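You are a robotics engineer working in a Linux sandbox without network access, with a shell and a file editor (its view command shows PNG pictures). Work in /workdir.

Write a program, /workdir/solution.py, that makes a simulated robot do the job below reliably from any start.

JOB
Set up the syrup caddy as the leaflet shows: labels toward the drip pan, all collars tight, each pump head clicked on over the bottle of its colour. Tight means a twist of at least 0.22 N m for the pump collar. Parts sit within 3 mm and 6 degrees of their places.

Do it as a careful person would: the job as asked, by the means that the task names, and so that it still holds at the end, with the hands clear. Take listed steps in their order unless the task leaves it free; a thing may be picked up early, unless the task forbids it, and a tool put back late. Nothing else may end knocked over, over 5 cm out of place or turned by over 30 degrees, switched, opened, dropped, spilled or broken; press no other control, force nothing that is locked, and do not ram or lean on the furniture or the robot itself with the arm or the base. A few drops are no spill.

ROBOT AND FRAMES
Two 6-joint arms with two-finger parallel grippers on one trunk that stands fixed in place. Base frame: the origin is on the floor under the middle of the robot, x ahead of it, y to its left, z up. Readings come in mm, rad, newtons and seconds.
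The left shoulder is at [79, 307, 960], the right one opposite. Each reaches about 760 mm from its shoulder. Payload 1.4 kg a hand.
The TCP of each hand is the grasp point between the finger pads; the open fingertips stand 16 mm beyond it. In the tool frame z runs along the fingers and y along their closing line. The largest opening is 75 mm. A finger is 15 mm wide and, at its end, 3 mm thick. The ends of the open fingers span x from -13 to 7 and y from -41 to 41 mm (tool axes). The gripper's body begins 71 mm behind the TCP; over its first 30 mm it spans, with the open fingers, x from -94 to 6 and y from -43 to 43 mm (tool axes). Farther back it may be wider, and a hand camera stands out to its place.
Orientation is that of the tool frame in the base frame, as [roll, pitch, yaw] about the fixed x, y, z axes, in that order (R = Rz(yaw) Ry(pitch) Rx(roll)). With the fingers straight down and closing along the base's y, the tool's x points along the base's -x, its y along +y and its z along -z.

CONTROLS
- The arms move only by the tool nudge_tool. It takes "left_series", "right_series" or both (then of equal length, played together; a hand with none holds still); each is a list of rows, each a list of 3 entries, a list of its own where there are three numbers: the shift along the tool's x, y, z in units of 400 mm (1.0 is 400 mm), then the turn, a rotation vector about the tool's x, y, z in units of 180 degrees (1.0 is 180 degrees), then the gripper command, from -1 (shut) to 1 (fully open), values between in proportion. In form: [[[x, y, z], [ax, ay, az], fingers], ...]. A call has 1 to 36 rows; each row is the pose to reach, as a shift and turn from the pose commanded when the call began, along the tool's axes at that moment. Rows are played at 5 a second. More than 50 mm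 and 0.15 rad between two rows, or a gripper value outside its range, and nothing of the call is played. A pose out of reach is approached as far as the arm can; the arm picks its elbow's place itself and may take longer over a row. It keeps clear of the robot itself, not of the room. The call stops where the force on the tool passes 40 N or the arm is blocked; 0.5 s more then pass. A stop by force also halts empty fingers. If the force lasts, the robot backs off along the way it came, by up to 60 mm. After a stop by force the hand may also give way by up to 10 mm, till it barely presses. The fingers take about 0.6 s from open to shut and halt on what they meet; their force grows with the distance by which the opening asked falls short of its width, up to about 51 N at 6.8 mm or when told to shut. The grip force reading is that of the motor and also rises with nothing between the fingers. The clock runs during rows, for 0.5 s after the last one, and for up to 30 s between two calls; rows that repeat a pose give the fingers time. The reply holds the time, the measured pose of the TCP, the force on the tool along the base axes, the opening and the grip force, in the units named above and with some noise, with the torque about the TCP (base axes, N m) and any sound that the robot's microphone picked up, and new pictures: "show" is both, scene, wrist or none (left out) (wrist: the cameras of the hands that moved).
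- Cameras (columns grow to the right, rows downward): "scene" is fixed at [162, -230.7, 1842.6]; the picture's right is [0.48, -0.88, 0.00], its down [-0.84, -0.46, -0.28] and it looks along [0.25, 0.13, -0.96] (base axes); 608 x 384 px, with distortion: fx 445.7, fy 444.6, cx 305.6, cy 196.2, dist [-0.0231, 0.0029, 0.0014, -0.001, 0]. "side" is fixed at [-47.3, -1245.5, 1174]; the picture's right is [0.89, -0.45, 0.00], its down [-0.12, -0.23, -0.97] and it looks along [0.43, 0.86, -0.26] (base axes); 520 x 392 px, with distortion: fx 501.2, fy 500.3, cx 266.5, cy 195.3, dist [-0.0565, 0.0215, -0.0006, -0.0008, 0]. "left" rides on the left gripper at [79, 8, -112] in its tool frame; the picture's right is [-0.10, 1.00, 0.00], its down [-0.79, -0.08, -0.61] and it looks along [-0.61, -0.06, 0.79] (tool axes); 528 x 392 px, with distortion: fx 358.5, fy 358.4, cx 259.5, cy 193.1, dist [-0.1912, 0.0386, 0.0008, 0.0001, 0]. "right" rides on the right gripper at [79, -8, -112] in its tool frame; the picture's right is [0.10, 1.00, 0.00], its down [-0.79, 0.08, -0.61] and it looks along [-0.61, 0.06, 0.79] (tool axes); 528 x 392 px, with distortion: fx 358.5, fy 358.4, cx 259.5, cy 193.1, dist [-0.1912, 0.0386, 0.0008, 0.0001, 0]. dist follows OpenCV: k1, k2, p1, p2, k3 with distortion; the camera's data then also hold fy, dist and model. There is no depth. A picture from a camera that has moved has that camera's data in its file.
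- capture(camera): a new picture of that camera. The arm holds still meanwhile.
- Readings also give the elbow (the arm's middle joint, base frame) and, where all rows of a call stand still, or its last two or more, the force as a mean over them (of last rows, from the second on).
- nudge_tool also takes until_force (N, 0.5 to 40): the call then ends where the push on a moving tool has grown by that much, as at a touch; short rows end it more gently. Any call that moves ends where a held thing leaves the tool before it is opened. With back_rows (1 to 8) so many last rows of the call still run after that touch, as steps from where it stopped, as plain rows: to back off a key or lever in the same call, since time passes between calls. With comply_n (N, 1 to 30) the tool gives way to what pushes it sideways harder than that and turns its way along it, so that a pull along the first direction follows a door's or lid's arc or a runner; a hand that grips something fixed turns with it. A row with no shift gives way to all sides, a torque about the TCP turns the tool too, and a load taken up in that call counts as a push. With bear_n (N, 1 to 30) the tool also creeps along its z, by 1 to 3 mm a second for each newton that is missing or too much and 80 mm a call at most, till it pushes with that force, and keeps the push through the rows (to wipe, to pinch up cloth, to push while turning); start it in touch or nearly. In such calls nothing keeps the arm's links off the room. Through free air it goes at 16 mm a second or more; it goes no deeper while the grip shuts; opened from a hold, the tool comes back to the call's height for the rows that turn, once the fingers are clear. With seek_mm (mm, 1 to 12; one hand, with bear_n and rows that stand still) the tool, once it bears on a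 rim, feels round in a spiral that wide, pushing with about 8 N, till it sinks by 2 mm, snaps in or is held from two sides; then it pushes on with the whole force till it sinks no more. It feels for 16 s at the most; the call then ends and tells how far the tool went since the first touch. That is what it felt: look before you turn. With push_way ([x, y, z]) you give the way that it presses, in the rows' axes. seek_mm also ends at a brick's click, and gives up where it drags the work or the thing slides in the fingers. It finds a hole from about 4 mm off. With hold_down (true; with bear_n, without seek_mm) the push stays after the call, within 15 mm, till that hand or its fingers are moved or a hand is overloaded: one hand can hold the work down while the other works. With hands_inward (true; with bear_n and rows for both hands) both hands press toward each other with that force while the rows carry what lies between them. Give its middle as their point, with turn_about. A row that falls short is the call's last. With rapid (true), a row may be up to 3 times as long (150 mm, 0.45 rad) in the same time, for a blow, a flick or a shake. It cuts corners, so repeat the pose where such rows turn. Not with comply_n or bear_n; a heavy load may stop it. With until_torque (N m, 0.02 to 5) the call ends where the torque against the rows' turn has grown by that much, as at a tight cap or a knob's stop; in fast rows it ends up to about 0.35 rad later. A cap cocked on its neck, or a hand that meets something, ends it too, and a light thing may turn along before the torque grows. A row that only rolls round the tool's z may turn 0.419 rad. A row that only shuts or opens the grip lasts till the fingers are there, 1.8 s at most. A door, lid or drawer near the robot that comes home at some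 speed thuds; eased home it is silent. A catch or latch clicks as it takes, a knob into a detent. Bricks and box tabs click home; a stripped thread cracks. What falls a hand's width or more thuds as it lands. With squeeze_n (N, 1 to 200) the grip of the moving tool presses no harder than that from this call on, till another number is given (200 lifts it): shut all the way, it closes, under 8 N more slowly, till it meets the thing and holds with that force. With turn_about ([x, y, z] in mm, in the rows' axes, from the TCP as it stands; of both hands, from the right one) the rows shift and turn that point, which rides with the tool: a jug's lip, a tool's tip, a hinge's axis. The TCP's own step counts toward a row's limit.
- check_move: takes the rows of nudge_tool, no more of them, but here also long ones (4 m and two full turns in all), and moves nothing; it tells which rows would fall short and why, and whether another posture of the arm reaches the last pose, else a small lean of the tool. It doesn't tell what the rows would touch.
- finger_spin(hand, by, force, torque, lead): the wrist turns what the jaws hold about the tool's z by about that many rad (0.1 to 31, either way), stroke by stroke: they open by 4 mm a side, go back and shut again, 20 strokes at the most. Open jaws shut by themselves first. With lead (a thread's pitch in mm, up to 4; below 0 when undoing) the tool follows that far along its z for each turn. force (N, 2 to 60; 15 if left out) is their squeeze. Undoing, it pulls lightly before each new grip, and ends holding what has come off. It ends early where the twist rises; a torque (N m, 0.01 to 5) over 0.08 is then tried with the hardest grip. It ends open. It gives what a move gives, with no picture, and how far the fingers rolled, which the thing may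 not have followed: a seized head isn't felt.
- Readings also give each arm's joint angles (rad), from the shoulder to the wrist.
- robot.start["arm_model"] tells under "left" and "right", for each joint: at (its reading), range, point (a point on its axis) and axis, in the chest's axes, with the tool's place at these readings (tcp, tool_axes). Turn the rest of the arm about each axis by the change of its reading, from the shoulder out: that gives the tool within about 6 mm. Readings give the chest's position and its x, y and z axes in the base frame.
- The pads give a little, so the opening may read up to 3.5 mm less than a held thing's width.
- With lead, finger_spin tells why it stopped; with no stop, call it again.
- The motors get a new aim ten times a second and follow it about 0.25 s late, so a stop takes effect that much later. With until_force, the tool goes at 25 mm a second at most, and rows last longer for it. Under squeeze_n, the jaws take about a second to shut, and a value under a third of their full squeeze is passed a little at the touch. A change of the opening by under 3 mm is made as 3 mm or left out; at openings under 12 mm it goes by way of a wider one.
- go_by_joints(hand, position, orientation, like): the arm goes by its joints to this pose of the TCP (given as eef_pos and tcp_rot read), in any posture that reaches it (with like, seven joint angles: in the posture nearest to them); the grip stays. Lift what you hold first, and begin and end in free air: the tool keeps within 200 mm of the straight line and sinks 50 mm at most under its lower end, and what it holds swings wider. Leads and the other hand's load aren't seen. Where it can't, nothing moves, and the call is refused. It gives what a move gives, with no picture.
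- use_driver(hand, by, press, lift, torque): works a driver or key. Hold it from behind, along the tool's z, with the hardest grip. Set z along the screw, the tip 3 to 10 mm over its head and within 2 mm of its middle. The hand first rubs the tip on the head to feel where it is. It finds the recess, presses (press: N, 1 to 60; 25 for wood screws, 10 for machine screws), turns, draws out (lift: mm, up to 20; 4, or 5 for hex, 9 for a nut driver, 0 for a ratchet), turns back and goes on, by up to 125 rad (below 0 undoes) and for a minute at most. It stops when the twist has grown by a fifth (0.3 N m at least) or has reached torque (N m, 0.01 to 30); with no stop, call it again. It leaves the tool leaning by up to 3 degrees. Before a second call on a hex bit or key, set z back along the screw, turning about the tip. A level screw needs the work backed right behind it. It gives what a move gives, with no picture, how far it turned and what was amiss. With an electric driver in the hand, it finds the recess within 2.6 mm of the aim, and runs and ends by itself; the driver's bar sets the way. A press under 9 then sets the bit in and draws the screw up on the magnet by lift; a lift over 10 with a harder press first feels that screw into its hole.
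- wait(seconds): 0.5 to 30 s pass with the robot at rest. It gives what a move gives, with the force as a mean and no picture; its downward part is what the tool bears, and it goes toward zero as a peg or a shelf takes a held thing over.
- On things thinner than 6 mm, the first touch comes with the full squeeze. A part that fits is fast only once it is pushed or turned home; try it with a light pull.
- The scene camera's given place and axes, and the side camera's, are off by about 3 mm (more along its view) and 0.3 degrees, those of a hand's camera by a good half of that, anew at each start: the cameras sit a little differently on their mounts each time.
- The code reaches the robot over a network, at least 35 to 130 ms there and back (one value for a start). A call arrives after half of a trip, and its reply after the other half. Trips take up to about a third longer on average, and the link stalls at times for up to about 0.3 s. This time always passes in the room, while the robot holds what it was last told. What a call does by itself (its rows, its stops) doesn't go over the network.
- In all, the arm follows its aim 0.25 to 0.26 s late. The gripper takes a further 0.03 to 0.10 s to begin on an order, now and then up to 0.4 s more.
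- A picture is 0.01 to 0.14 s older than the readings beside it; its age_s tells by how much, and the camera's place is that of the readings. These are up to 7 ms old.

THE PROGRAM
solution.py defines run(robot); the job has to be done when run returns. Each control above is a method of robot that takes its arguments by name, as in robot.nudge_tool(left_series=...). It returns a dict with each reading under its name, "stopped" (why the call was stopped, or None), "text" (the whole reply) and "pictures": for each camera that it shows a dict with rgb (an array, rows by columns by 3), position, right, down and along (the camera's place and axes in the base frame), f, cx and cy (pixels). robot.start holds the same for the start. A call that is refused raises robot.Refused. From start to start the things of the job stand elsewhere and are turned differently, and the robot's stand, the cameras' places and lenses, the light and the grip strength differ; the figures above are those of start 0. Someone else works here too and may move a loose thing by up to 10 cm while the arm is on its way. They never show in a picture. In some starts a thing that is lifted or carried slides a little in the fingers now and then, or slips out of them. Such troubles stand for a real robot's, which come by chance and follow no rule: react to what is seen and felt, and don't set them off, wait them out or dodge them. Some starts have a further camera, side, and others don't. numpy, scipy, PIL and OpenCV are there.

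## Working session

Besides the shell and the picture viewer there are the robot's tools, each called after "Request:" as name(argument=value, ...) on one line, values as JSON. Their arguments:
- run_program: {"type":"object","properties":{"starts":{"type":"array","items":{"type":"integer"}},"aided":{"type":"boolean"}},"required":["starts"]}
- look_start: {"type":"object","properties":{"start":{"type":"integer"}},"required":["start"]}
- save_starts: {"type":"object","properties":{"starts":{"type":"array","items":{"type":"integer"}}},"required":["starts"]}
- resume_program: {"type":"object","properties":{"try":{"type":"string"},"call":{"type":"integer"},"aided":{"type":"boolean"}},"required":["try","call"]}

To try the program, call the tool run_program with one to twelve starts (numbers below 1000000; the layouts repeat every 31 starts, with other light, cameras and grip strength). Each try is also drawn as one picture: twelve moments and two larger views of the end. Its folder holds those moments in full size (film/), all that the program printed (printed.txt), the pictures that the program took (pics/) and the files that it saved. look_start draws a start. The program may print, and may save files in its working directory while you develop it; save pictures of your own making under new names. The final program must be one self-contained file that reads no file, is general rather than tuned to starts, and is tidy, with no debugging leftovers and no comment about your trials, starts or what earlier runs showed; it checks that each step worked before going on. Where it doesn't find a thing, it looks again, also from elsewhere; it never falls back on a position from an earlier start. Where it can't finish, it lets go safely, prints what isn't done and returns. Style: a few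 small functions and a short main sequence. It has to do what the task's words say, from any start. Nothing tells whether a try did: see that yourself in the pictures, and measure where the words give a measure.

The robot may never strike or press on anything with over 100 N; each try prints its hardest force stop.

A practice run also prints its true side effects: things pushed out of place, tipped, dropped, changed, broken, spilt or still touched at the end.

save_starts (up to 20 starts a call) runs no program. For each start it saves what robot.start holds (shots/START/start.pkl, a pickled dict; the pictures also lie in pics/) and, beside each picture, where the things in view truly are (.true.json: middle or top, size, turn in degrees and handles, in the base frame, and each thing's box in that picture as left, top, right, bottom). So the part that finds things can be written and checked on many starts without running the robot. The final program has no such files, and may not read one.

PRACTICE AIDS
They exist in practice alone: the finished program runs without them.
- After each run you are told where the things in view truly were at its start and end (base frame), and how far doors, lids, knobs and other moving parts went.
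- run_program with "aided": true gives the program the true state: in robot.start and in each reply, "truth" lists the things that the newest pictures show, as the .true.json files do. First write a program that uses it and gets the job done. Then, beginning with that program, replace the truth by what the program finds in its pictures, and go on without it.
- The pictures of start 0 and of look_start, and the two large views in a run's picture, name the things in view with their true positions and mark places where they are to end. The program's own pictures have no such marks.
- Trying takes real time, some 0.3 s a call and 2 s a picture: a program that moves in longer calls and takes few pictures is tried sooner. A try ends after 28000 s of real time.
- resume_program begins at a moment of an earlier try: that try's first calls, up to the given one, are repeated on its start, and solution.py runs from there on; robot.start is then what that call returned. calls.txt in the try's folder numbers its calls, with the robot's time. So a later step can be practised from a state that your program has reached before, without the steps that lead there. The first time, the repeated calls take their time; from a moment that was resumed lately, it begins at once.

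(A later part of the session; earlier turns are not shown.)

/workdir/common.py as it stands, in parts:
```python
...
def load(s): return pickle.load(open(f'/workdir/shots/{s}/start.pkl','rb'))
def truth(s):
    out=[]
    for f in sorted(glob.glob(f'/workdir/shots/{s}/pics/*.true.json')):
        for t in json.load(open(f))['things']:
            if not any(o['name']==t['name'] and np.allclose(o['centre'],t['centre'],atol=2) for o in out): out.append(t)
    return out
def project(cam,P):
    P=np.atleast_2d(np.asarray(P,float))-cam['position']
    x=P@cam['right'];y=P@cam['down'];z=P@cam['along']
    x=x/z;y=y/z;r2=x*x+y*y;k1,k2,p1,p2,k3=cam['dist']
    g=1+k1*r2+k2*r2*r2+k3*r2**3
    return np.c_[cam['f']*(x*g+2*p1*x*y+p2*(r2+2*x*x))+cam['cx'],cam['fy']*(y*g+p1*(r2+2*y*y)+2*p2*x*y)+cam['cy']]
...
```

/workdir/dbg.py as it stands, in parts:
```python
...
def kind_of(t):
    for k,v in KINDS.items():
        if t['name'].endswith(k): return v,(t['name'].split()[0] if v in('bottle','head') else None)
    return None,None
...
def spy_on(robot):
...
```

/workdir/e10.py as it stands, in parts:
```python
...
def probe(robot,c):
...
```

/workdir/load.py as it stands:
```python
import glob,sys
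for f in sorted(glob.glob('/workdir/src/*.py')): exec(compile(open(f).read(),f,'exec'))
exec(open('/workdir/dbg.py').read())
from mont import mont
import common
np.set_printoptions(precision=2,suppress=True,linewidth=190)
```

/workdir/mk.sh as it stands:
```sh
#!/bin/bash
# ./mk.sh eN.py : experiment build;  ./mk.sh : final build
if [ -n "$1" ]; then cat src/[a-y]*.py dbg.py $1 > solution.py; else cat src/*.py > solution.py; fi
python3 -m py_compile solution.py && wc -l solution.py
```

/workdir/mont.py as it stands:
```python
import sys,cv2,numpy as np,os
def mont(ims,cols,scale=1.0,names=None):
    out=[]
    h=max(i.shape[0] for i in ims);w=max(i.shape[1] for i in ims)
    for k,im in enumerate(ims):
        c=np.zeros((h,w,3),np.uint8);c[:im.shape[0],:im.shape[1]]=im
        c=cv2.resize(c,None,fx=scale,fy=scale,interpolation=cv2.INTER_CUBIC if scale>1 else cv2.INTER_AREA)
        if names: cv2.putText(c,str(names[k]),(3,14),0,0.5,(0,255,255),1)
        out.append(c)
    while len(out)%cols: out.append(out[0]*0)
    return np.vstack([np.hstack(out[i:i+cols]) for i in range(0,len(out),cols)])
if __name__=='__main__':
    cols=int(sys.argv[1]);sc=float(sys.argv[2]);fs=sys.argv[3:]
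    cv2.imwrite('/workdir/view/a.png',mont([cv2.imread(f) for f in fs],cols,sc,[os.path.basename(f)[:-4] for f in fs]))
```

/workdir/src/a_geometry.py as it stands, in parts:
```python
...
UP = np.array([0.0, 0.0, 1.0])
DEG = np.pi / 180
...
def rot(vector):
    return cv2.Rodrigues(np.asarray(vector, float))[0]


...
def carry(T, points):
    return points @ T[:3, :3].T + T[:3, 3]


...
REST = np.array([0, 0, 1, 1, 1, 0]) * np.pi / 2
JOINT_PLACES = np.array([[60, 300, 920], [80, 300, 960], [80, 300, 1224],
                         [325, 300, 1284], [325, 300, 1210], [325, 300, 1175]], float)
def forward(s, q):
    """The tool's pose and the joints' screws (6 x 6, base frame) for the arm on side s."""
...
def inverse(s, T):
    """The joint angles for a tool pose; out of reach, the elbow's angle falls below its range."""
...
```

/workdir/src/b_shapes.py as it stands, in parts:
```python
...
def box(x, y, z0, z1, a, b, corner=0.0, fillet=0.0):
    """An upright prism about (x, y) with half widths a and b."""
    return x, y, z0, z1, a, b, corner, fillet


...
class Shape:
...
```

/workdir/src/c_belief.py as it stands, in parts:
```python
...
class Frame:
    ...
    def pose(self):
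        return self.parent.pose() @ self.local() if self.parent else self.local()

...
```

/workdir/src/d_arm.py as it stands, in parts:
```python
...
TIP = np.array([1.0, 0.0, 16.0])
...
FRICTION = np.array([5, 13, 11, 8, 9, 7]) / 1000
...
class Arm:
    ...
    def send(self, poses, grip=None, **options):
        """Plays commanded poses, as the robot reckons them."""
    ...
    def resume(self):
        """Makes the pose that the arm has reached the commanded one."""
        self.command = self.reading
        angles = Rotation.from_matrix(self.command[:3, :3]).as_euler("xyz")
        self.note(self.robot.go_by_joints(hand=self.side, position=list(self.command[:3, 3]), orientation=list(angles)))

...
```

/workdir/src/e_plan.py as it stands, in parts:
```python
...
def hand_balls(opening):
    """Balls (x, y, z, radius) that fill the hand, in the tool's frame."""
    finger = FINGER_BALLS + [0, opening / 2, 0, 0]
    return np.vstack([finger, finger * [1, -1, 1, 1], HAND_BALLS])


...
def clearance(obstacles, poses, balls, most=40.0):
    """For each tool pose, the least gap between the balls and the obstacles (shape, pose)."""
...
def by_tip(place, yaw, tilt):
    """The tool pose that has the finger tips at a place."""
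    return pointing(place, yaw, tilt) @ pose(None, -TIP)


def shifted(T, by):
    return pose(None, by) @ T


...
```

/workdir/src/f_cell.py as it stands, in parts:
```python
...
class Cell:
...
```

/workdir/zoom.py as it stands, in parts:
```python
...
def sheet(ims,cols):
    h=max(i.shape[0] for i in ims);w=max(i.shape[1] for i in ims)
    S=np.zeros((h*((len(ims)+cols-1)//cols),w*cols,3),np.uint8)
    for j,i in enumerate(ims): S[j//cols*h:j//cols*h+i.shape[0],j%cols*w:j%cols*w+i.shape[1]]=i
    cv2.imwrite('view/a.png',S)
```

```bash
cd /workdir && cat > t20.py <<'E'
from load import *
P=pickle.load(open('runs/015_start28/probe.pkl','rb'))
def links(s,T):
    q=inverse(s,T);F,S=forward(s,q)
    axes=np.array([[0,0,-s],[0,1,0],[0,1,0],[0,1,0],[s,0,0],[0,0,s]],float);M=np.eye(4);pl=[]
    for p,a,g in zip(JOINT_PLACES*[1,s,1],axes,q-REST):
        pl.append(carry(M,p));R=rot(a*g);M=M@pose(R,p-R@p)
    return q,np.array(pl)*[1,s,1]
rows=[]
for s,T,r in P:
    q,pl=links(s,T);k='ok' if 'every row' in r else 'BODY' if 'body' in r and 'no clear' in r else 'path' if 'another posture' in r else '??'
    back=carry(T,np.array([-94,0,-75.]))*[1,s,1];cam=carry(T,np.array([90,0,-120.]))*[1,s,1]
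    rows.append((k,q,pl,back,cam,r))
import re
print('k q1 elbow wrist4 j6 back cam')
for k,q,pl,back,cam,r in sorted(rows,key=lambda v:min(v[2][3:,0].min(),v[3][0],v[4][0]))[:75]:
    if k in('ok','BODY','??'): print(k,'%.2f'%q[0],pl[2].round().astype(int),pl[3].round().astype(int),pl[5].round().astype(int),back.round().astype(int),cam.round().astype(int),re.findall(r'short by (\d+)',r))
print('other BODY')
for k,q,pl,back,cam,r in sorted(rows,key=lambda v:min(v[2][3:,0].min(),v[3][0],v[4][0]))[75:]:
    if k in('BODY','??') or k=='ok' and q[0]>1.05: print(k,'%.2f'%q[0],pl[2].round().astype(int),pl[3].round().astype(int),pl[5].round().astype(int),back.round().astype(int),cam.round().astype(int),re.findall(r'short by (\d+)',r))
E
python3 t20.py | sed 's/  */ /g'
```

```text
k q1 elbow wrist4 j6 back cam
BODY 1.38 [ 98 109 1158] [ 136 -85 1000] [156 -87 897] [229 -80 879] [ 52 -98 813] ['200']
BODY 1.16 [ 82 249 1222] [115 174 983] [141 178 885] [211 203 882] [ 60 149 781] ['257']
ok 1.16 [ 73 270 1224] [ 171 47 1158] [ 190 36 1053] [ 259 37 1022] [ 72 33 988] []
BODY 1.32 [ 107 120 1166] [153 -60 996] [178 -80 896] [251 -88 879] [ 77 -69 808] ['122']
ok 1.40 [ 86 144 1185] [ 127 -95 1116] [ 155 -155 1033] [ 216 -199 1032] [ 88 -106 928] []
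BODY 1.35 [ 97 133 1176] [ 144 -76 1043] [ 172 -122 951] [ 238 -157 941] [ 88 -77 856] ['29']
BODY 1.08 [ 101 225 1216] [131 168 972] [172 141 882] [248 145 881] [ 91 138 774] ['286']
BODY 0.65 [ -34 371 1185] [ 134 244 1046] [175 240 951] [241 275 941] [ 92 196 854] ['166']
ok 1.19 [ 84 240 1220] [ 174 16 1149] [ 201 -13 1050] [ 270 -32 1027] [ 96 17 971] []
ok 1.28 [ 117 108 1153] [ 183 -116 1059] [ 207 -150 960] [ 272 -180 937] [ 107 -104 882] []
BODY -0.02 [ 68 300 1224] [ 199 303 1008] [230 306 904] [293 319 865] [108 279 854] ['150']
BODY 0.86 [ 86 270 1223] [ 217 117 1071] [222 118 962] [271 148 913] [110 51 932] ['15']
BODY 0.35 [ 97 286 1223] [ 224 239 1010] [242 234 903] [302 231 857] [113 242 868] ['191']
ok 1.38 [ 99 101 1150] [ 146 -145 1122] [ 170 -210 1039] [ 217 -269 1031] [ 113 -139 939] []
ok 0.98 [ 44 323 1220] [ 180 122 1151] [ 186 146 1049] [ 233 202 1028] [116 65 968] []
BODY 1.16 [ 121 158 1187] [187 6 997] [215 -32 900] [276 -69 876] [120 25 824] ['94']
BODY 1.17 [ 77 259 1223] [ 133 125 1017] [169 54 943] [213 -7 942] [121 121 836] ['349']
ok 0.14 [ 110 293 1222] [ 244 275 1010] [255 273 901] [307 256 850] [129 313 876] []
BODY 1.24 [ 116 138 1176] [ 186 -63 1042] [203 -37 945] [268 2 942] [130 -80 841] ['52']
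BODY 1.31 [ 127 54 1081] [ 192 -189 1068] [ 205 -219 964] [ 244 -271 926] [ 130 -119 912] ['65']
BODY 0.83 [ 86 271 1223] [ 176 174 1009] [174 173 900] [133 138 847] [276 258 880] ['191']
BODY 0.06 [ 89 298 1224] [200 292 997] [251 288 901] [321 282 875] [138 298 828] ['147']
BODY 1.17 [ 143 103 1139] [ 228 -97 1010] [234 -82 904] [285 -39 869] [ 141 -159 845] ['59']
BODY 1.34 [ 113 69 1111] [ 161 -136 972] [ 181 -205 890] [ 210 -274 881] [ 145 -120 792] ['227']
ok 0.81 [ 90 269 1223] [ 225 126 1065] [249 123 961] [314 151 935] [145 78 888] []
ok 0.84 [ 23 341 1213] [ 187 159 1156] [ 211 129 1054] [ 244 71 1019] [149 233 995] []
BODY 0.89 [ 124 222 1211] [207 119 997] [243 83 901] [303 44 876] [150 144 826] ['304']
BODY 0.61 [ 47 309 1222] [ 192 209 1041] [249 179 954] [321 162 940] [152 202 863] ['185']
ok -0.05 [ 26 298 1218] [ 223 308 1061] [268 306 962] [336 288 933] [157 336 894] []
BODY 0.50 [ 116 269 1220] [ 238 203 1010] [257 191 903] [303 152 859] [159 274 864] ['172']
BODY 1.19 [ 145 86 1119] [ 228 -123 1004] [ 249 -157 903] [ 301 -202 872] [160 -80 838] ['82']
BODY 0.93 [ 137 198 1201] [221 85 992] [261 52 897] [331 31 879] [161 82 813] ['97']
BODY 0.51 [ 39 312 1220] [ 184 230 1031] [246 214 947] [319 231 941] [161 194 845] ['149']
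BODY 1.11 [ 167 85 1106] [ 271 -124 1011] [ 285 -137 904] [ 345 -153 862] [ 162 -106 859] ['30']
ok 1.13 [ 115 185 1201] [ 221 -40 1159] [ 225 -47 1050] [249 -94 997] [ 165 72 1030] []
BODY 1.12 [ 161 92 1118] [ 260 -113 1008] [ 275 -110 902] [340 -85 873] [ 167 -151 834] ['75']
BODY 1.25 [ 133 81 1118] [ 204 -132 1003] [ 219 -172 903] [ 248 -234 871] [170 -64 840] ['127']
ok 0.86 [ 102 252 1220] [ 262 68 1156] [ 289 52 1053] [ 357 52 1021] [171 52 989] []
ok 0.29 [ 54 302 1223] [ 244 244 1067] [273 246 963] [329 283 930] [173 181 903] []
ok 0.57 [ 98 275 1223] [ 266 168 1068] [296 157 964] [361 158 927] [173 156 909] []
BODY 1.14 [ 102 208 1211] [ 188 23 1063] [204 -17 963] [221 -84 932] [174 97 898] ['321']
BODY 0.26 [ 122 283 1220] [230 255 994] [283 243 900] [355 237 877] [174 253 822] ['53']
ok 0.80 [ 110 248 1219] [ 251 103 1068] [264 111 962] [317 155 933] [175 36 894] []
ok 0.35 [ -55 342 1182] [ 179 256 1139] [ 204 226 1042] [ 210 152 1031] [195 322 949] []
ok 0.95 [ 98 246 1220] [ 237 52 1138] [ 278 19 1045] [ 350 4 1030] [180 40 956] []
ok 1.21 [ 115 154 1186] [ 204 -80 1159] [ 206 -108 1054] [ 180 -169 1017] [253 5 999] []
ok 1.05 [ 167 113 1138] [ 292 -105 1158] [ 295 -108 1049] [ 339 -135 995] [ 181 -38 1032] []
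ok 1.05 [ 188 76 1074] [ 308 -136 1010] [ 313 -138 901] [ 368 -128 851] [ 184 -162 875] []
ok -0.18 [ 44 297 1221] [ 284 341 1157] [ 286 341 1048] [324 375 993] [ 185 253 1034] []
BODY 1.27 [ 125 92 1135] [ 198 -140 1070] [ 199 -153 962] [ 186 -209 913] [230 -26 932] ['151']
ok 0.71 [ 111 256 1220] [ 297 95 1160] [ 313 86 1053] [ 371 73 1007] [ 186 115 1017] []
ok 1.05 [ 172 104 1125] [ 284 -91 1010] [ 300 -110 904] [ 353 -143 862] [192 -44 859] []
ok 0.66 [ 88 278 1224] [ 217 178 1031] [276 137 950] [343 105 941] [193 178 852] []
ok 1.13 [ 108 200 1208] [ 213 -24 1160] [ 214 -33 1052] [ 194 -86 1001] [ 263 89 1025] []
ok 0.40 [ 82 291 1224] [ 307 196 1158] [ 310 196 1050] [356 222 996] [ 195 129 1031] []
BODY 0.96 [ 94 252 1221] [ 202 99 1052] [214 54 956] [195 -17 939] [241 154 870] ['284']
BODY 0.49 [ 110 273 1221] [ 271 187 1047] [244 175 948] [196 117 941] [301 245 849] ['88']
ok 0.03 [ 107 299 1223] [ 308 293 1070] [318 291 961] [369 269 910] [197 344 936] []
ok 1.06 [ 175 95 1113] [ 288 -106 1010] [ 298 -121 903] [ 342 -160 856] [202 -33 868] []
ok 1.11 [ 118 183 1200] [ 228 -40 1161] [ 229 -55 1053] [ 203 -109 1008] [ 286 61 1015] []
ok -0.05 [ 103 302 1223] [ 240 309 1011] [250 301 904] [273 243 862] [203 419 859] []
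ok 0.60 [ 52 306 1222] [ 247 173 1135] [ 302 142 1046] [ 370 116 1029] [206 178 959] []
ok 0.26 [ 117 285 1221] [ 312 233 1070] [326 228 962] [377 205 912] [206 283 933] []
ok 0.90 [ 121 223 1212] [ 227 88 1027] [277 34 948] [335 -14 941] [208 90 847] []
other BODY
ok 1.13 [ 152 104 1137] [ 251 -106 1038] [ 288 -159 952] [ 347 -204 941] [ 211 -102 857] []
ok 1.11 [ 176 67 1069] [ 283 -149 994] [ 313 -166 895] [ 387 -162 880] [ 213 -172 805] []
ok 1.18 [ 126 140 1175] [ 222 -93 1159] [ 227 -121 1054] [ 214 -185 1016] [ 254 0 1002] []
ok 1.10 [ 141 139 1169] [ 255 -86 1158] [ 269 -116 1054] [ 293 -176 1015] [ 223 0 1003] []
ok 1.21 [ 142 82 1116] [ 224 -137 1021] [ 244 -211 944] [ 247 -286 942] [ 240 -127 840] []
ok 1.21 [ 155 49 1050] [ 243 -184 1010] [ 250 -207 904] [ 261 -268 860] [227 -82 862] []
ok 1.23 [ 147 57 1075] [ 229 -172 1009] [ 235 -199 904] [ 237 -263 863] [232 -74 857] []
ok 1.11 [ 160 98 1126] [ 257 -100 1004] [ 267 -137 903] [ 260 -206 872] [280 -21 837] []
```

```bash
cd /workdir && cat > t21.py <<'E'
from zoom import *
ims=[]
sides=[s for s in range(40) if 'side' in common.load(s)['pictures']]
for s,cam in ((0,'side'),(sides[3],'side'),(9,'scene'),(sides[5],'side')):
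    d=common.load(s)['pictures'][cam];im=cv2.resize((255*(d['rgb'][...,::-1]/255.)**.6).astype(np.uint8),None,fx=1.25,fy=1.25)
    for z,col in ((890,(0,255,0)),(800,(0,255,255))):
        P=np.array([[x,y,z] for x,y in((-100,-400),(130,-400),(130,400),(-100,400))],float);E=np.vstack([np.linspace(P[i-1],P[i],40) for i in range(4)])
        for u in common.project(d,E): cv2.circle(im,tuple(int(a*1.25) for a in u),1,col,-1)
    ims.append(im)
sheet(ims,2)
E
python3 t21.py
```

```text
(no output)
```

View /workdir/view/a.png

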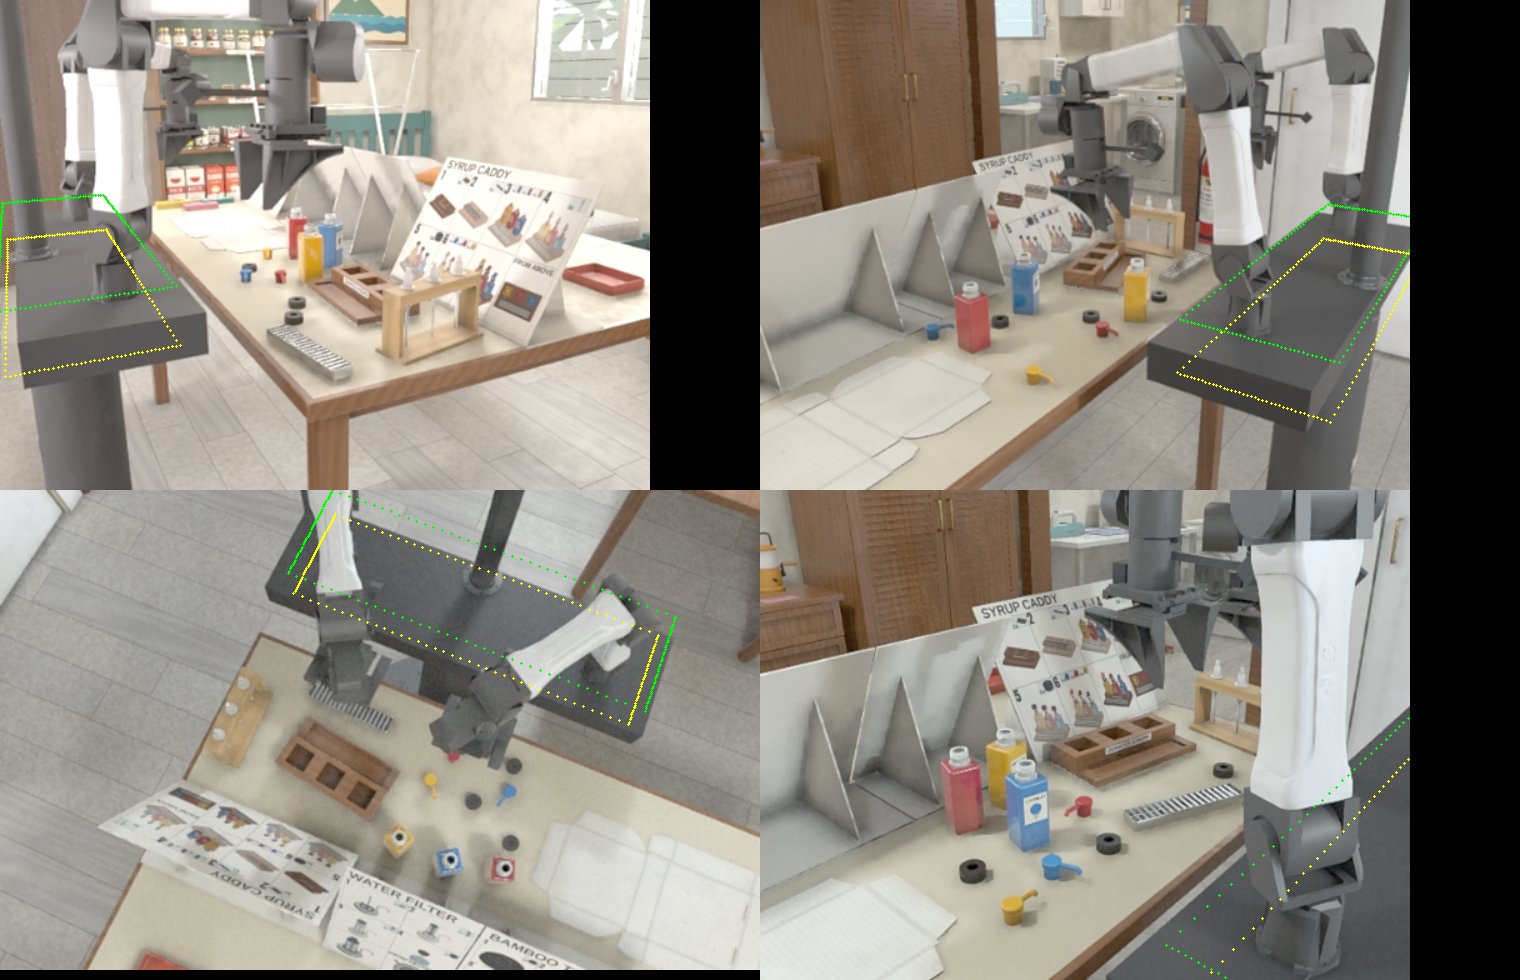

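```bash
cd /workdir && cat > t22.py <<'E'
from load import *
P=pickle.load(open('runs/015_start28/probe.pkl','rb'))
BODY=Shape([box(40,0,700,848,122,425),box(-20,0,800,2000,35,35,35)]+[box(60,y,800,1250,50,50,50) for y in(-300,300)])
g=[(clearance([(BODY,np.eye(4))],[T],hand_balls(75),99)[0],'ok' if 'every row' in r else 'BODY' if 'body' in r and 'no clear' in r else 'path') for s,T,r in P]
print('BODY',np.sort([a for a,k in g if k=='BODY']).round());print('ok',np.sort([a for a,k in g if k=='ok']).round()[:25])
for s in range(31):
    tr=[t for t in common.truth(s) if 'size' in t];parts=[t for t in tr if kind_of(t)[0]];C=[t for t in parts if 'caddy' in t['name']][0];R=[t for t in parts if 'rack' in t['name']]
    xs=[t['centre'][0] for t in parts if kind_of(t)[0] in('bottle','head','collar')]
    L=[(t['name'].split()[0][:3],int(t['centre'][0]),int(t['centre'][1]),int(t['yaw'])) for t in tr if 'leaflet' in t['name']]
    pan=[t for t in parts if 'pan' in t['name']][0]
    print(s,'caddy',C['centre'][:2],C['yaw'],'pan',pan['centre'][:2],pan['yaw'],'rack',R and (R[0]['centre'][:2],R[0]['yaw']),'x',min(xs),max(xs),L)
print([(t['name'],t['size']) for t in tr if not kind_of(t)[0]])
E
python3 t22.py | sed 's/\.0\b//g; s/, /,/g'
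```

```text
BODY [-89 -82 -64 -60 -50 -37 -35 -34 -34 -31 -29 -25 -23 -17 -17 -15 -13 -13 -12 -11 -11 -11  -9  -7  -6  -6  -5  -4   0   2   6]
ok [-3  7 11 13 14 16 16 18 18 21 23 24 26 26 30 31 32 35 36 36 38 39 39 39 40]
0 caddy [529,-218] -92 pan [333,-394] 99 rack [] x 367 589 []
1 caddy [574,-161] 103 pan [441,-161] -86 rack ([555,-348],-3) x 365 596 []
2 caddy [544,-139] -87 pan [375,-152] -121 rack [] x 343 611 []
3 caddy [531,-17] -75 pan [386,-141] -90 rack ([541,-229],0) x 342 608 []
4 caddy [499,-119] -101 pan [316,-208] 50 rack [] x 301 550 []
5 caddy [556,-90] -100 pan [367,-2] 67 rack ([447,-301],-10) x 381 591 []
6 caddy [514,-160] -90 pan [362,-113] 66 rack [] x 252 520 []
7 caddy [545,-38] -84 pan [318,-17] 95 rack ([478,-260],17) x 347 596 []
8 caddy [500,-273] -94 pan [339,-244] 110 rack ([475,-477],-7) x 271 545 []
9 caddy [452,-131] -99 pan [313,-164] -94 rack ([443,-373],2) x 295 554 []
10 caddy [539,25] -95 pan [372,-53] -87 rack [] x 328 608 []
11 caddy [617,-65] -89 pan [480,-126] 90 rack ([502,-316],-13) x 392 629 []
12 caddy [546,-84] -85 pan [349,-183] 109 rack ([528,-309],5) x 310 560 []
13 caddy [539,-152] 74 pan [345,-266] -97 rack [] x 321 604 []
14 caddy [588,-128] -77 pan [419,-70] -91 rack [] x 348 669 []
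15 caddy [596,-144] -77 pan [401,-168] 78 rack [] x 402 669 []
16 caddy [547,-265] -83 pan [382,-158] -71 rack [] x 339 608 []
17 caddy [518,-167] -94 pan [393,-79] -80 rack ([525,-355],-3) x 321 605 []
18 caddy [555,-110] -91 pan [379,-131] -138 rack ([432,-301],11) x 350 532 []
19 caddy [543,-116] -95 pan [413,-81] -90 rack [] x 315 615 []
20 caddy [623,-13] -92 pan [424,-63] -95 rack ([506,-260],-7) x 365 656 []
21 caddy [555,-87] 85 pan [378,-81] 59 rack ([499,-329],0) x 322 633 []
22 caddy [561,-66] -92 pan [447,8] -86 rack ([472,-272],4) x 362 551 []
23 caddy [549,-180] -102 pan [398,-183] -92 rack ([430,-404],16) x 311 561 []
24 caddy [482,-229] -94 pan [269,-278] -90 rack [] x 292 516 []
25 caddy [609,-210] -91 pan [435,-231] 132 rack ([466,-417],9) x 381 652 []
26 caddy [560,64] -101 pan [524,-156] -19 rack ([504,-277],-2) x 377 651 []
27 caddy [481,-83] -90 pan [344,-56] 68 rack ([457,-333],1) x 355 597 []
28 caddy [452,-165] -101 pan [294,-121] 92 rack ([390,-356],-4) x 216 498 []
29 caddy [544,-73] 97 pan [402,-28] -95 rack ([474,-313],0) x 308 587 []
30 caddy [474,-371] -78 pan [318,-411] -92 rack [] x 252 561 []
[]
```

```bash
cd /workdir
cat > e11.py <<'E'
def run(robot):
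    robot=spy_on(robot);c=Cell(robot);arm=c.arms[1];arm.resume();rng=np.random.default_rng(0);L=[]
    def go(tag,qs,goal):
        q0=arm.q.copy();arm.send([forward(-1,q)[0] for q in qs]);L.append((tag,q0,np.array(qs),goal,arm.q.copy()))
    for k,(p,y,t) in enumerate((((430,-170,920),0,12),((570,-50,930),10,28),((330,-130,800),60,5))):
        C=by_tip(p,y*DEG,t*DEG);arm.send([shifted(arm.command,UP*10),C])
        for mode in ('ff2','ff5','shake','small'):
            for i in range(14):
                T=shifted(C,rng.uniform(-4,4,3)) if mode!='small' else shifted(forward(-1,arm.q)[0],rng.uniform(-1.5,1.5,3));T[:3,:3]=C[:3,:3];g=inverse(-1,T);ff=FRICTION*np.sign(g-arm.q)
                if mode in('ff2','small'): go((k,mode),[g+ff]*2,g)
                if mode=='ff5': go((k,mode),[arm.q+(g-arm.q)*a+ff for a in(0,.33,.66,1,1)],g)
                if mode=='shake': go((k,mode),[g+FRICTION*a for a in (1.2,-1,0.8,-0.6,0.4,-0.2,0)],g)
                if i%7==6: go((k,'hold'),[L[-1][2][-1]]*5,g)
    pickle.dump(L,open('log.pkl','wb'))
E
./mk.sh e11.py
```

```text
997 solution.py
```

Request:
run_program(starts=[28,3,17], aided=true)

```text
start 28: the program ran to its end; ended at 288 s after 196 calls; force stops 0; side effects: none; picture: runs/016_start28/film.png
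truly, at the start (base frame, mm): syrup caddy middle [452.0, -165.0, 761.0], turned -101.0 degrees; yellow syrup bottle middle [260.0, 124.0, 803.0], turned 38.0 degrees; syrup pump middle [330.0, -351.0, 819.0], turned -94.0 degrees; red syrup bottle middle [485.0, 303.0, 803.0], turned 131.0 degrees; syrup pump middle [390.0, -356.0, 819.0], turned -94.0 degrees; blue syrup bottle middle [493.0, 60.0, 803.0], turned -4.0 degrees; syrup pump middle [449.0, -360.0, 819.0], turned -94.0 degrees; steel drip pan middle [294.0, -121.0, 749.0], turned 92.0 degrees; pump collar middle [221.0, 222.0, 748.0], turned 0.0 degrees; yellow pump head middle [388.0, 135.0, 752.0], turned -104.0 degrees; pump collar middle [377.0, 37.0, 748.0], turned 34.0 degrees; red pump head middle [216.0, -49.0, 752.0], turned 165.0 degrees; pump collar middle [498.0, 129.0, 748.0], turned 16.0 degrees; blue pump head middle [294.0, 277.0, 752.0], turned -84.0 degrees; white welcome box right lid wing middle [294.0, 462.0, 741.0], turned to 0.0 degrees (shut 90.0, open 0.0); pump rack middle [390.0, -356.0, 796.0], turned -4.0 degrees
truly, at the end (base frame, mm): syrup caddy middle [452.0, -165.0, 761.0], turned -101.0 degrees; yellow syrup bottle middle [260.0, 124.0, 803.0], turned 38.0 degrees; syrup pump middle [330.0, -351.0, 819.0], turned -94.0 degrees; red syrup bottle middle [485.0, 303.0, 803.0], turned 131.0 degrees; syrup pump middle [390.0, -356.0, 819.0], turned -94.0 degrees; blue syrup bottle middle [493.0, 60.0, 803.0], turned -4.0 degrees; syrup pump middle [449.0, -360.0, 819.0], turned -94.0 degrees; steel drip pan middle [294.0, -121.0, 749.0], turned 92.0 degrees; pump collar middle [221.0, 222.0, 748.0], turned 0.0 degrees; yellow pump head middle [388.0, 135.0, 752.0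], turned -104.0 degrees; pump collar middle [377.0, 37.0, 748.0], turned 34.0 degrees; red pump head middle [216.0, -49.0, 752.0], turned 165.0 degrees; pump collar middle [498.0, 129.0, 748.0], turned 16.0 degrees; blue pump head middle [294.0, 277.0, 752.0], turned -84.0 degrees; pump rack middle [390.0, -356.0, 796.0], turned -4.0 degrees; white welcome box right lid wing middle [294.0, 462.0, 741.0], turned to 0.0 degrees (shut 90.0, open 0.0)
truly, parts that move: white welcome box right lid wing turns from 90 (shut) to 0 (open) degrees: 0 at the start, 0 to 0 on the way, 0 at the end

start 3: the program ran to its end; ended at 274 s after 196 calls; force stops 0; side effects: none; picture: runs/016_start3/film.png
truly, at the start (base frame, mm): syrup caddy middle [531.0, -17.0, 761.0], turned -75.0 degrees; yellow syrup bottle middle [343.0, 162.0, 803.0], turned -67.0 degrees; syrup pump middle [481.0, -229.0, 819.0], turned -90.0 degrees; red syrup bottle middle [523.0, 437.0, 803.0], turned -7.0 degrees; syrup pump middle [541.0, -229.0, 819.0], turned -90.0 degrees; blue syrup bottle middle [549.0, 260.0, 803.0], turned -68.0 degrees; syrup pump middle [601.0, -229.0, 819.0], turned -90.0 degrees; steel drip pan middle [386.0, -141.0, 749.0], turned -90.0 degrees; pump collar middle [351.0, 52.0, 748.0], turned 116.0 degrees; yellow pump head middle [342.0, 468.0, 752.0], turned -91.0 degrees; pump collar middle [547.0, 342.0, 748.0], turned 31.0 degrees; red pump head middle [343.0, 265.0, 752.0], turned -102.0 degrees; pump collar middle [413.0, 220.0, 748.0], turned 165.0 degrees; blue pump head middle [608.0, 442.0, 752.0], turned -26.0 degrees; pump rack middle [541.0, -229.0, 796.0], turned 0.0 degrees; white welcome box lid flap middle [495.0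, 509.0, 741.0], turned to 0.0 degrees (shut 90.0, open 0.0)
truly, at the end (base frame, mm): syrup caddy middle [531.0, -17.0, 761.0], turned -75.0 degrees; yellow syrup bottle middle [343.0, 162.0, 803.0], turned -67.0 degrees; syrup pump middle [481.0, -229.0, 819.0], turned -90.0 degrees; red syrup bottle middle [523.0, 437.0, 803.0], turned -7.0 degrees; syrup pump middle [541.0, -229.0, 819.0], turned -90.0 degrees; blue syrup bottle middle [549.0, 260.0, 803.0], turned -68.0 degrees; syrup pump middle [601.0, -229.0, 819.0], turned -90.0 degrees; steel drip pan middle [386.0, -141.0, 749.0], turned -90.0 degrees; pump collar middle [351.0, 52.0, 748.0], turned 116.0 degrees; yellow pump head middle [342.0, 468.0, 752.0], turned -91.0 degrees; pump collar middle [547.0, 342.0, 748.0], turned 31.0 degrees; red pump head middle [343.0, 265.0, 752.0], turned -102.0 degrees; pump collar middle [413.0, 220.0, 748.0], turned 165.0 degrees; blue pump head middle [608.0, 442.0, 752.0], turned -26.0 degrees; pump rack middle [541.0, -229.0, 796.0], turned 0.0 degrees; white welcome box lid flap middle [495.0, 509.0, 741.0], turned to 0.0 degrees (shut 90.0, open 0.0)
truly, parts that move: white welcome box lid flap turns from 90 (shut) to 0 (open) degrees: 0 at the start, 0 to 0 on the way, 0 at the end

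start 17: the program ran to its end; ended at 292 s after 196 calls; force stops 0; side effects: none; picture: runs/016_start17/film.png
truly, at the start (base frame, mm): syrup caddy middle [518.0, -167.0, 761.0], turned -94.0 degrees; yellow syrup bottle middle [587.0, 84.0, 803.0], turned -110.0 degrees; syrup pump middle [465.0, -352.0, 819.0], turned -93.0 degrees; red syrup bottle middle [605.0, 249.0, 803.0], turned -99.0 degrees; syrup pump middle [525.0, -355.0, 819.0], turned -93.0 degrees; blue syrup bottle middle [515.0, 239.0, 803.0], turned 10.0 degrees; syrup pump middle [585.0, -359.0, 819.0], turned -93.0 degrees; steel drip pan middle [393.0, -79.0, 749.0], turned -80.0 degrees; pump collar middle [403.0, 231.0, 748.0], turned -149.0 degrees; yellow pump head middle [321.0, 131.0, 752.0], turned -12.0 degrees; pump collar middle [437.0, 307.0, 748.0], turned 61.0 degrees; red pump head middle [491.0, 4.0, 752.0], turned -75.0 degrees; pump collar middle [511.0, 95.0, 748.0], turned 170.0 degrees; blue pump head middle [399.0, 97.0, 752.0], turned -14.0 degrees; pump rack middle [525.0, -355.0, 796.0], turned -3.0 degrees; white welcome box lid flap middle [495.0, 359.0, 741.0], turned to 0.0 degrees (shut 90.0, open 0.0)
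truly, at the end (base frame, mm): syrup caddy middle [518.0, -167.0, 761.0], turned -94.0 degrees; yellow syrup bottle middle [587.0, 84.0, 803.0], turned -110.0 degrees; syrup pump middle [465.0, -352.0, 819.0], turned -93.0 degrees; red syrup bottle middle [605.0, 249.0, 803.0], turned -99.0 degrees; syrup pump middle [525.0, -355.0, 819.0], turned -93.0 degrees; blue syrup bottle middle [515.0, 239.0, 803.0], turned 10.0 degrees; syrup pump middle [585.0, -359.0, 819.0], turned -93.0 degrees; steel drip pan middle [393.0, -79.0, 749.0], turned -80.0 degrees; pump collar middle [403.0, 231.0, 748.0], turned -149.0 degrees; yellow pump head middle [321.0, 131.0, 752.0], turned -12.0 degrees; pump collar middle [437.0, 307.0, 748.0], turned 61.0 degrees; red pump head middle [491.0, 4.0, 752.0], turned -75.0 degrees; pump collar middle [511.0, 95.0, 748.0], turned 170.0 degrees; blue pump head middle [399.0, 97.0, 752.0], turned -14.0 degrees; pump rack middle [525.0, -355.0, 796.0], turned -3.0 degrees; white welcome box lid flap middle [495.0, 359.0, 741.0], turned to 0.0 degrees (shut 90.0, open 0.0)
truly, parts that move: white welcome box lid flap turns from 90 (shut) to 0 (open) degrees: 0 at the start, 0 to 0 on the way, 0 at the end
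```

```bash
cd /workdir; cat > t23.py <<'E'
from load import *
np.set_printoptions(precision=1)
for f in sorted(glob.glob('runs/01[6-8]_start*/log.pkl')):
    L=pickle.load(open(f,'rb'));print(f)
    for k in range(3):
        for mode in ('ff2','ff5','small','shake','hold'):
            R=[r for r in L if r[0]==(k,mode)]
            lag=np.array([r[2][-1]-r[4] for r in R])*1000;mv=np.array([r[4]-r[1] for r in R])*1000;want=np.array([r[3]-r[1] for r in R])*1000
            e=np.array([carry(forward(-1,r[4])[0],TIP)-carry(forward(-1,r[3])[0],TIP) for r in R])
            if mode=='hold': print(k,mode,'moved',np.abs(mv).mean(0));continue
            if mode=='shake': print(k,mode,'lag',lag.mean(0),'sd',lag.std(0),'tip',e.mean(0),e.std(0));continue
            P=[lag[(want[:,j]>0)&(mv[:,j]>1.2),j] for j in range(6)];N=[lag[(want[:,j]<0)&(mv[:,j]<-1.2),j] for j in range(6)]
            m=lambda X,fn:np.array([fn(x) if len(x) else np.nan for x in X])
            print(k,mode,'+',m(P,np.mean),'-',m(N,np.mean),'sd',(m(P,np.std)+m(N,np.std))/2,'tip',e.std(0))
E
python3 t23.py 2>/dev/null| sed 's/  */ /g'
```

```text
runs/016_start17/log.pkl
0 ff2 + [ 3.6 13.4 5.1 8. 6.8 2.9] - [ -4.8 -16.2 -13.3 -4.8 -6. -5.5] sd [1.7 3.8 3.3 2.6 2.4 2. ] tip [1. 0.6 1.7]
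0 ff5 + [3.7 7.9 7.6 4.8 6.6 5.1] - [ -5.3 -18.3 -7.2 -8.1 -8.1 -6.8] sd [1.6 2.6 3.8 2.2 1.9 2.5] tip [1. 0.7 0.9]
0 small + [ 4.5 13.1 7.3 7.1 7.9 5.6] - [ -2.9 -13.7 -12. -5.4 -5.7 -4.9] sd [1.2 2.5 4.1 3.2 1.9 1.8] tip [1.1 0.6 1.2]
0 shake lag [-0.1 -3.9 -0.7 -1. -0.4 -0.2] sd [2.4 4.7 3.7 2.2 1.6 1. ] tip [-0.6 -0.2 -1.6] [0.9 0.9 1.7]
0 hold moved [0.3 0.4 0.5 0.4 0.7 0.6]
1 ff2 + [ 6.9 110. nan 99.5 8.4 5.3] - [ -2.1 nan -218.6 nan -1.7 -4.1] sd [2. nan nan nan 1.4 2. ] tip [1.3 1.3 5.3]
1 ff5 + [ 6.6 107.3 nan 94.3 9.8 1.9] - [ -1.6 nan -191.3 nan -3.8 -6.2] sd [1.4 nan nan nan 1.8 1.8] tip [1.3 1.4 5.5]
1 small + [ 3.3 nan -17.1 nan 7.6 4. ] - [-2.6 -6.5 nan -2.3 -5.4 -5.2] sd [1.6 nan nan nan 1.9 1. ] tip [0.5 1.1 1.8]
1 shake lag [ 1.9 97.5 -210.2 102.2 1.7 -1.1] sd [ 1.5 17.2 43. 22.3 1.4 1.5] tip [-3.6 -2.7 -4.6] [0.9 1. 4.3]
1 hold moved [0.2 2.9 6.1 3.6 0.5 0.3]
2 ff2 + [ 3.5 22.7 -8. 9. 6.8 2.7] - [ -3.7 -6.5 -26.9 -3.7 -6.1 -6.8] sd [1.4 2.5 2.7 3.5 1.5 2.7] tip [1.8 1.4 1.4]
2 ff5 + [ 3.7 19.9 -8.6 7.9 8.1 4.7] - [ -4.9 -6.5 -25.4 -2.7 -5.8 -8.1] sd [1.2 3.4 3.7 2.4 1.6 2.2] tip [1.7 1.4 0.8]
2 small + [ 4.5 13. -7.6 nan 7.7 1.7] - [-1.8 -5.3 nan -5. -5.1 -6.5] sd [1.6 1.6 nan nan 1. 1.4] tip [0.7 0.8 0.6]
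2 shake lag [ 0.7 6.6 -18.4 3.1 1.9 -1.5] sd [2.2 5. 2.3 2.3 1.2 1.9] tip [-4.7 -3. -1.6] [0.6 0.8 1.4]
2 hold moved [0.3 0.2 0.2 0.3 0.4 0.5]
runs/016_start28/log.pkl
0 ff2 + [ 4.7 13.3 9.5 6.7 7.4 6.9] - [ -4.6 -19. -10.2 -8.3 -7.3 -6. ] sd [2.4 3.4 5.7 3.6 2.5 3.3] tip [1.3 0.9 1.5]
0 ff5 + [ 3.8 11.7 5.7 9.3 6.6 5.8] - [ -4.5 -15.9 -8.6 -6.4 -9.3 -6.9] sd [1.3 3.7 4.2 2.3 1.7 1.7] tip [1.8 0.6 1.7]
0 small + [ 4.4 10.4 4.6 5.6 8.2 6.8] - [ -2.1 -13.1 -10.6 -6.8 -5.9 -5.1] sd [1.6 1.4 3.2 2.3 2.1 1.8] tip [1.4 0.7 1.1]
0 shake lag [-0.1 -2.6 -2.7 1. -0.5 0.7] sd [2.6 4.4 5.1 2.7 1.7 2.8] tip [-0.5 -0.3 -1.6] [1. 1. 1.8]
0 hold moved [0.2 0.4 0.5 0.4 0.1 0.2]
1 ff2 + [ 7.5 119.1 nan 113.5 10.5 4.2] - [ -1.3 nan -249.9 nan -3.1 -8.3] sd [1.2 nan nan nan 1.9 1.9] tip [1.2 1.1 4.9]
1 ff5 + [ 6.5 130.3 nan 107.5 7.4 2.9] - [ -0.8 nan -237.8 nan -6.1 -6.6] sd [1.2 nan nan nan 2.1 1.7] tip [1. 0.9 3.5]
1 small + [ 5. nan -30.4 nan 8.9 5.3] - [-2. 1.8 nan -0.7 -3.4 -8.3] sd [0.9 nan nan nan 1.6 2.3] tip [0.9 1. 2.1]
1 shake lag [ 3.5 114.1 -237.1 113.7 1. -2.2] sd [ 1.6 22.2 47. 23.5 1.6 1.9] tip [-4.3 -4.1 -3.3] [1.4 0.9 4.6]
1 hold moved [0.2 1. 2.1 1.1 0.2 0.2]
2 ff2 + [ 2.6 23.7 -15.1 9.5 8.5 1.7] - [ -6.2 0.1 -31. -6. -5.7 -13. ] sd [2.7 3.8 2.2 1.9 0.8 1.9] tip [2.6 2.2 1.8]
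2 ff5 + [ 3.1 25.9 -12.8 10.8 9. -0.7] - [ -5.7 0.2 -31.1 -6.4 -4.8 -11.3] sd [1.6 2. 2.5 3.7 1.4 2.4] tip [1.3 1. 1.1]
2 small + [ 2.2 nan -12.6 -3.8 8.9 -0.2] - [ -2.3 3.6 nan -11.3 -2.1 -8.4] sd [2.5 nan nan 1.6 1.2 2.1] tip [0.9 1.1 0.9]
2 shake lag [ -0.6 12.7 -23.1 -0.5 3.2 -5. ] sd [2.2 5.2 4.1 3.1 1.2 2.6] tip [-6.7 -3.4 -0.6] [1. 1. 1.1]
2 hold moved [0.2 0.3 0.4 0.4 0.1 0.4]
runs/016_start3/log.pkl
0 ff2 + [ 4.3 11.2 6.5 6.6 7.6 7.6] - [ -4.1 -17.4 -9.8 -7.2 -6.9 -5.8] sd [1.5 3. 2.7 2. 2.5 2.8] tip [0.8 0.7 1.5]
0 ff5 + [ 4.1 10.3 12.8 7.6 7.2 8.1] - [ -4.1 -18.5 -9.5 -10.4 -7.6 -6.7] sd [1.9 2.9 2.2 2.4 2.2 2.3] tip [0.7 0.7 1.1]
0 small + [ 3.9 10.8 7.8 5.2 5.7 5.2] - [ -3.8 -14.7 -8.9 -5.8 -8.1 -5.7] sd [0.9 2.1 2.6 2.3 1.7 1.6] tip [0.5 0.7 1. ]
0 shake lag [ 0.7 -2.7 -1.7 -0.6 -1. 1.3] sd [2.4 5.7 2.4 2.8 1.1 3.2] tip [-0.5 -0.7 -1.4] [0.7 0.9 2. ]
0 hold moved [0.2 0.2 0.4 0.3 0.1 0.2]
1 ff2 + [ 7. 92. nan 94.1 9. 6.9] - [ -2. nan -192.4 nan -4.8 -3.9] sd [1.6 nan nan nan 2.5 1.5] tip [0.9 1. 3.6]
1 ff5 + [ 5.9 90.2 nan 83.2 8.2 5.8] - [ -1.4 nan -149.8 nan -5.7 -5.6] sd [1.2 nan nan nan 1.3 1.6] tip [0.8 0.7 3.4]
1 small + [ 3.7 nan -16.2 nan 7. 4.5] - [-1.4 -8.8 nan 0.8 -4.5 -4.9] sd [0.9 nan nan nan 2. 1. ] tip [0.7 1. 0.8]
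1 shake lag [ 2.2 84.2 -175.9 88.4 0.9 0.8] sd [ 1.2 20.1 37.7 21. 1.2 2.3] tip [-1.8 -2.2 -2.1] [0.7 0.7 2.4]
1 hold moved [0.2 1.2 2.7 1.4 0.3 0.4]
2 ff2 + [ 6.4 18.2 -5.4 12.3 7.6 6.6] - [ -1. -10.1 -23.5 0.2 -6.1 -4.6] sd [1.5 2.9 4.5 2.9 1.2 2.3] tip [1.1 1. 0.9]
2 ff5 + [ 5.2 17.6 -3.4 13.6 8.8 6.2] - [ -2.2 -11.6 -23.2 -3.8 -4.3 -6.3] sd [1.7 2.2 2.5 3.1 2.1 2.4] tip [1.2 1.3 1.1]
2 small + [ 5.2 nan -6.1 nan 7. 6.9] - [-2.2 -8.1 nan -3.1 -4.1 -3.8] sd [1. nan nan nan 1.6 2.7] tip [0.6 0.5 0.4]
2 shake lag [ 1. 2.7 -15.1 3.6 0.5 0.1] sd [1.9 4.1 2.9 2.4 1.1 3.2] tip [-3.7 -2.9 -2.1] [0.6 0.7 1. ]
2 hold moved [0.2 0.1 0.1 0.2 0.2 0.2]
```

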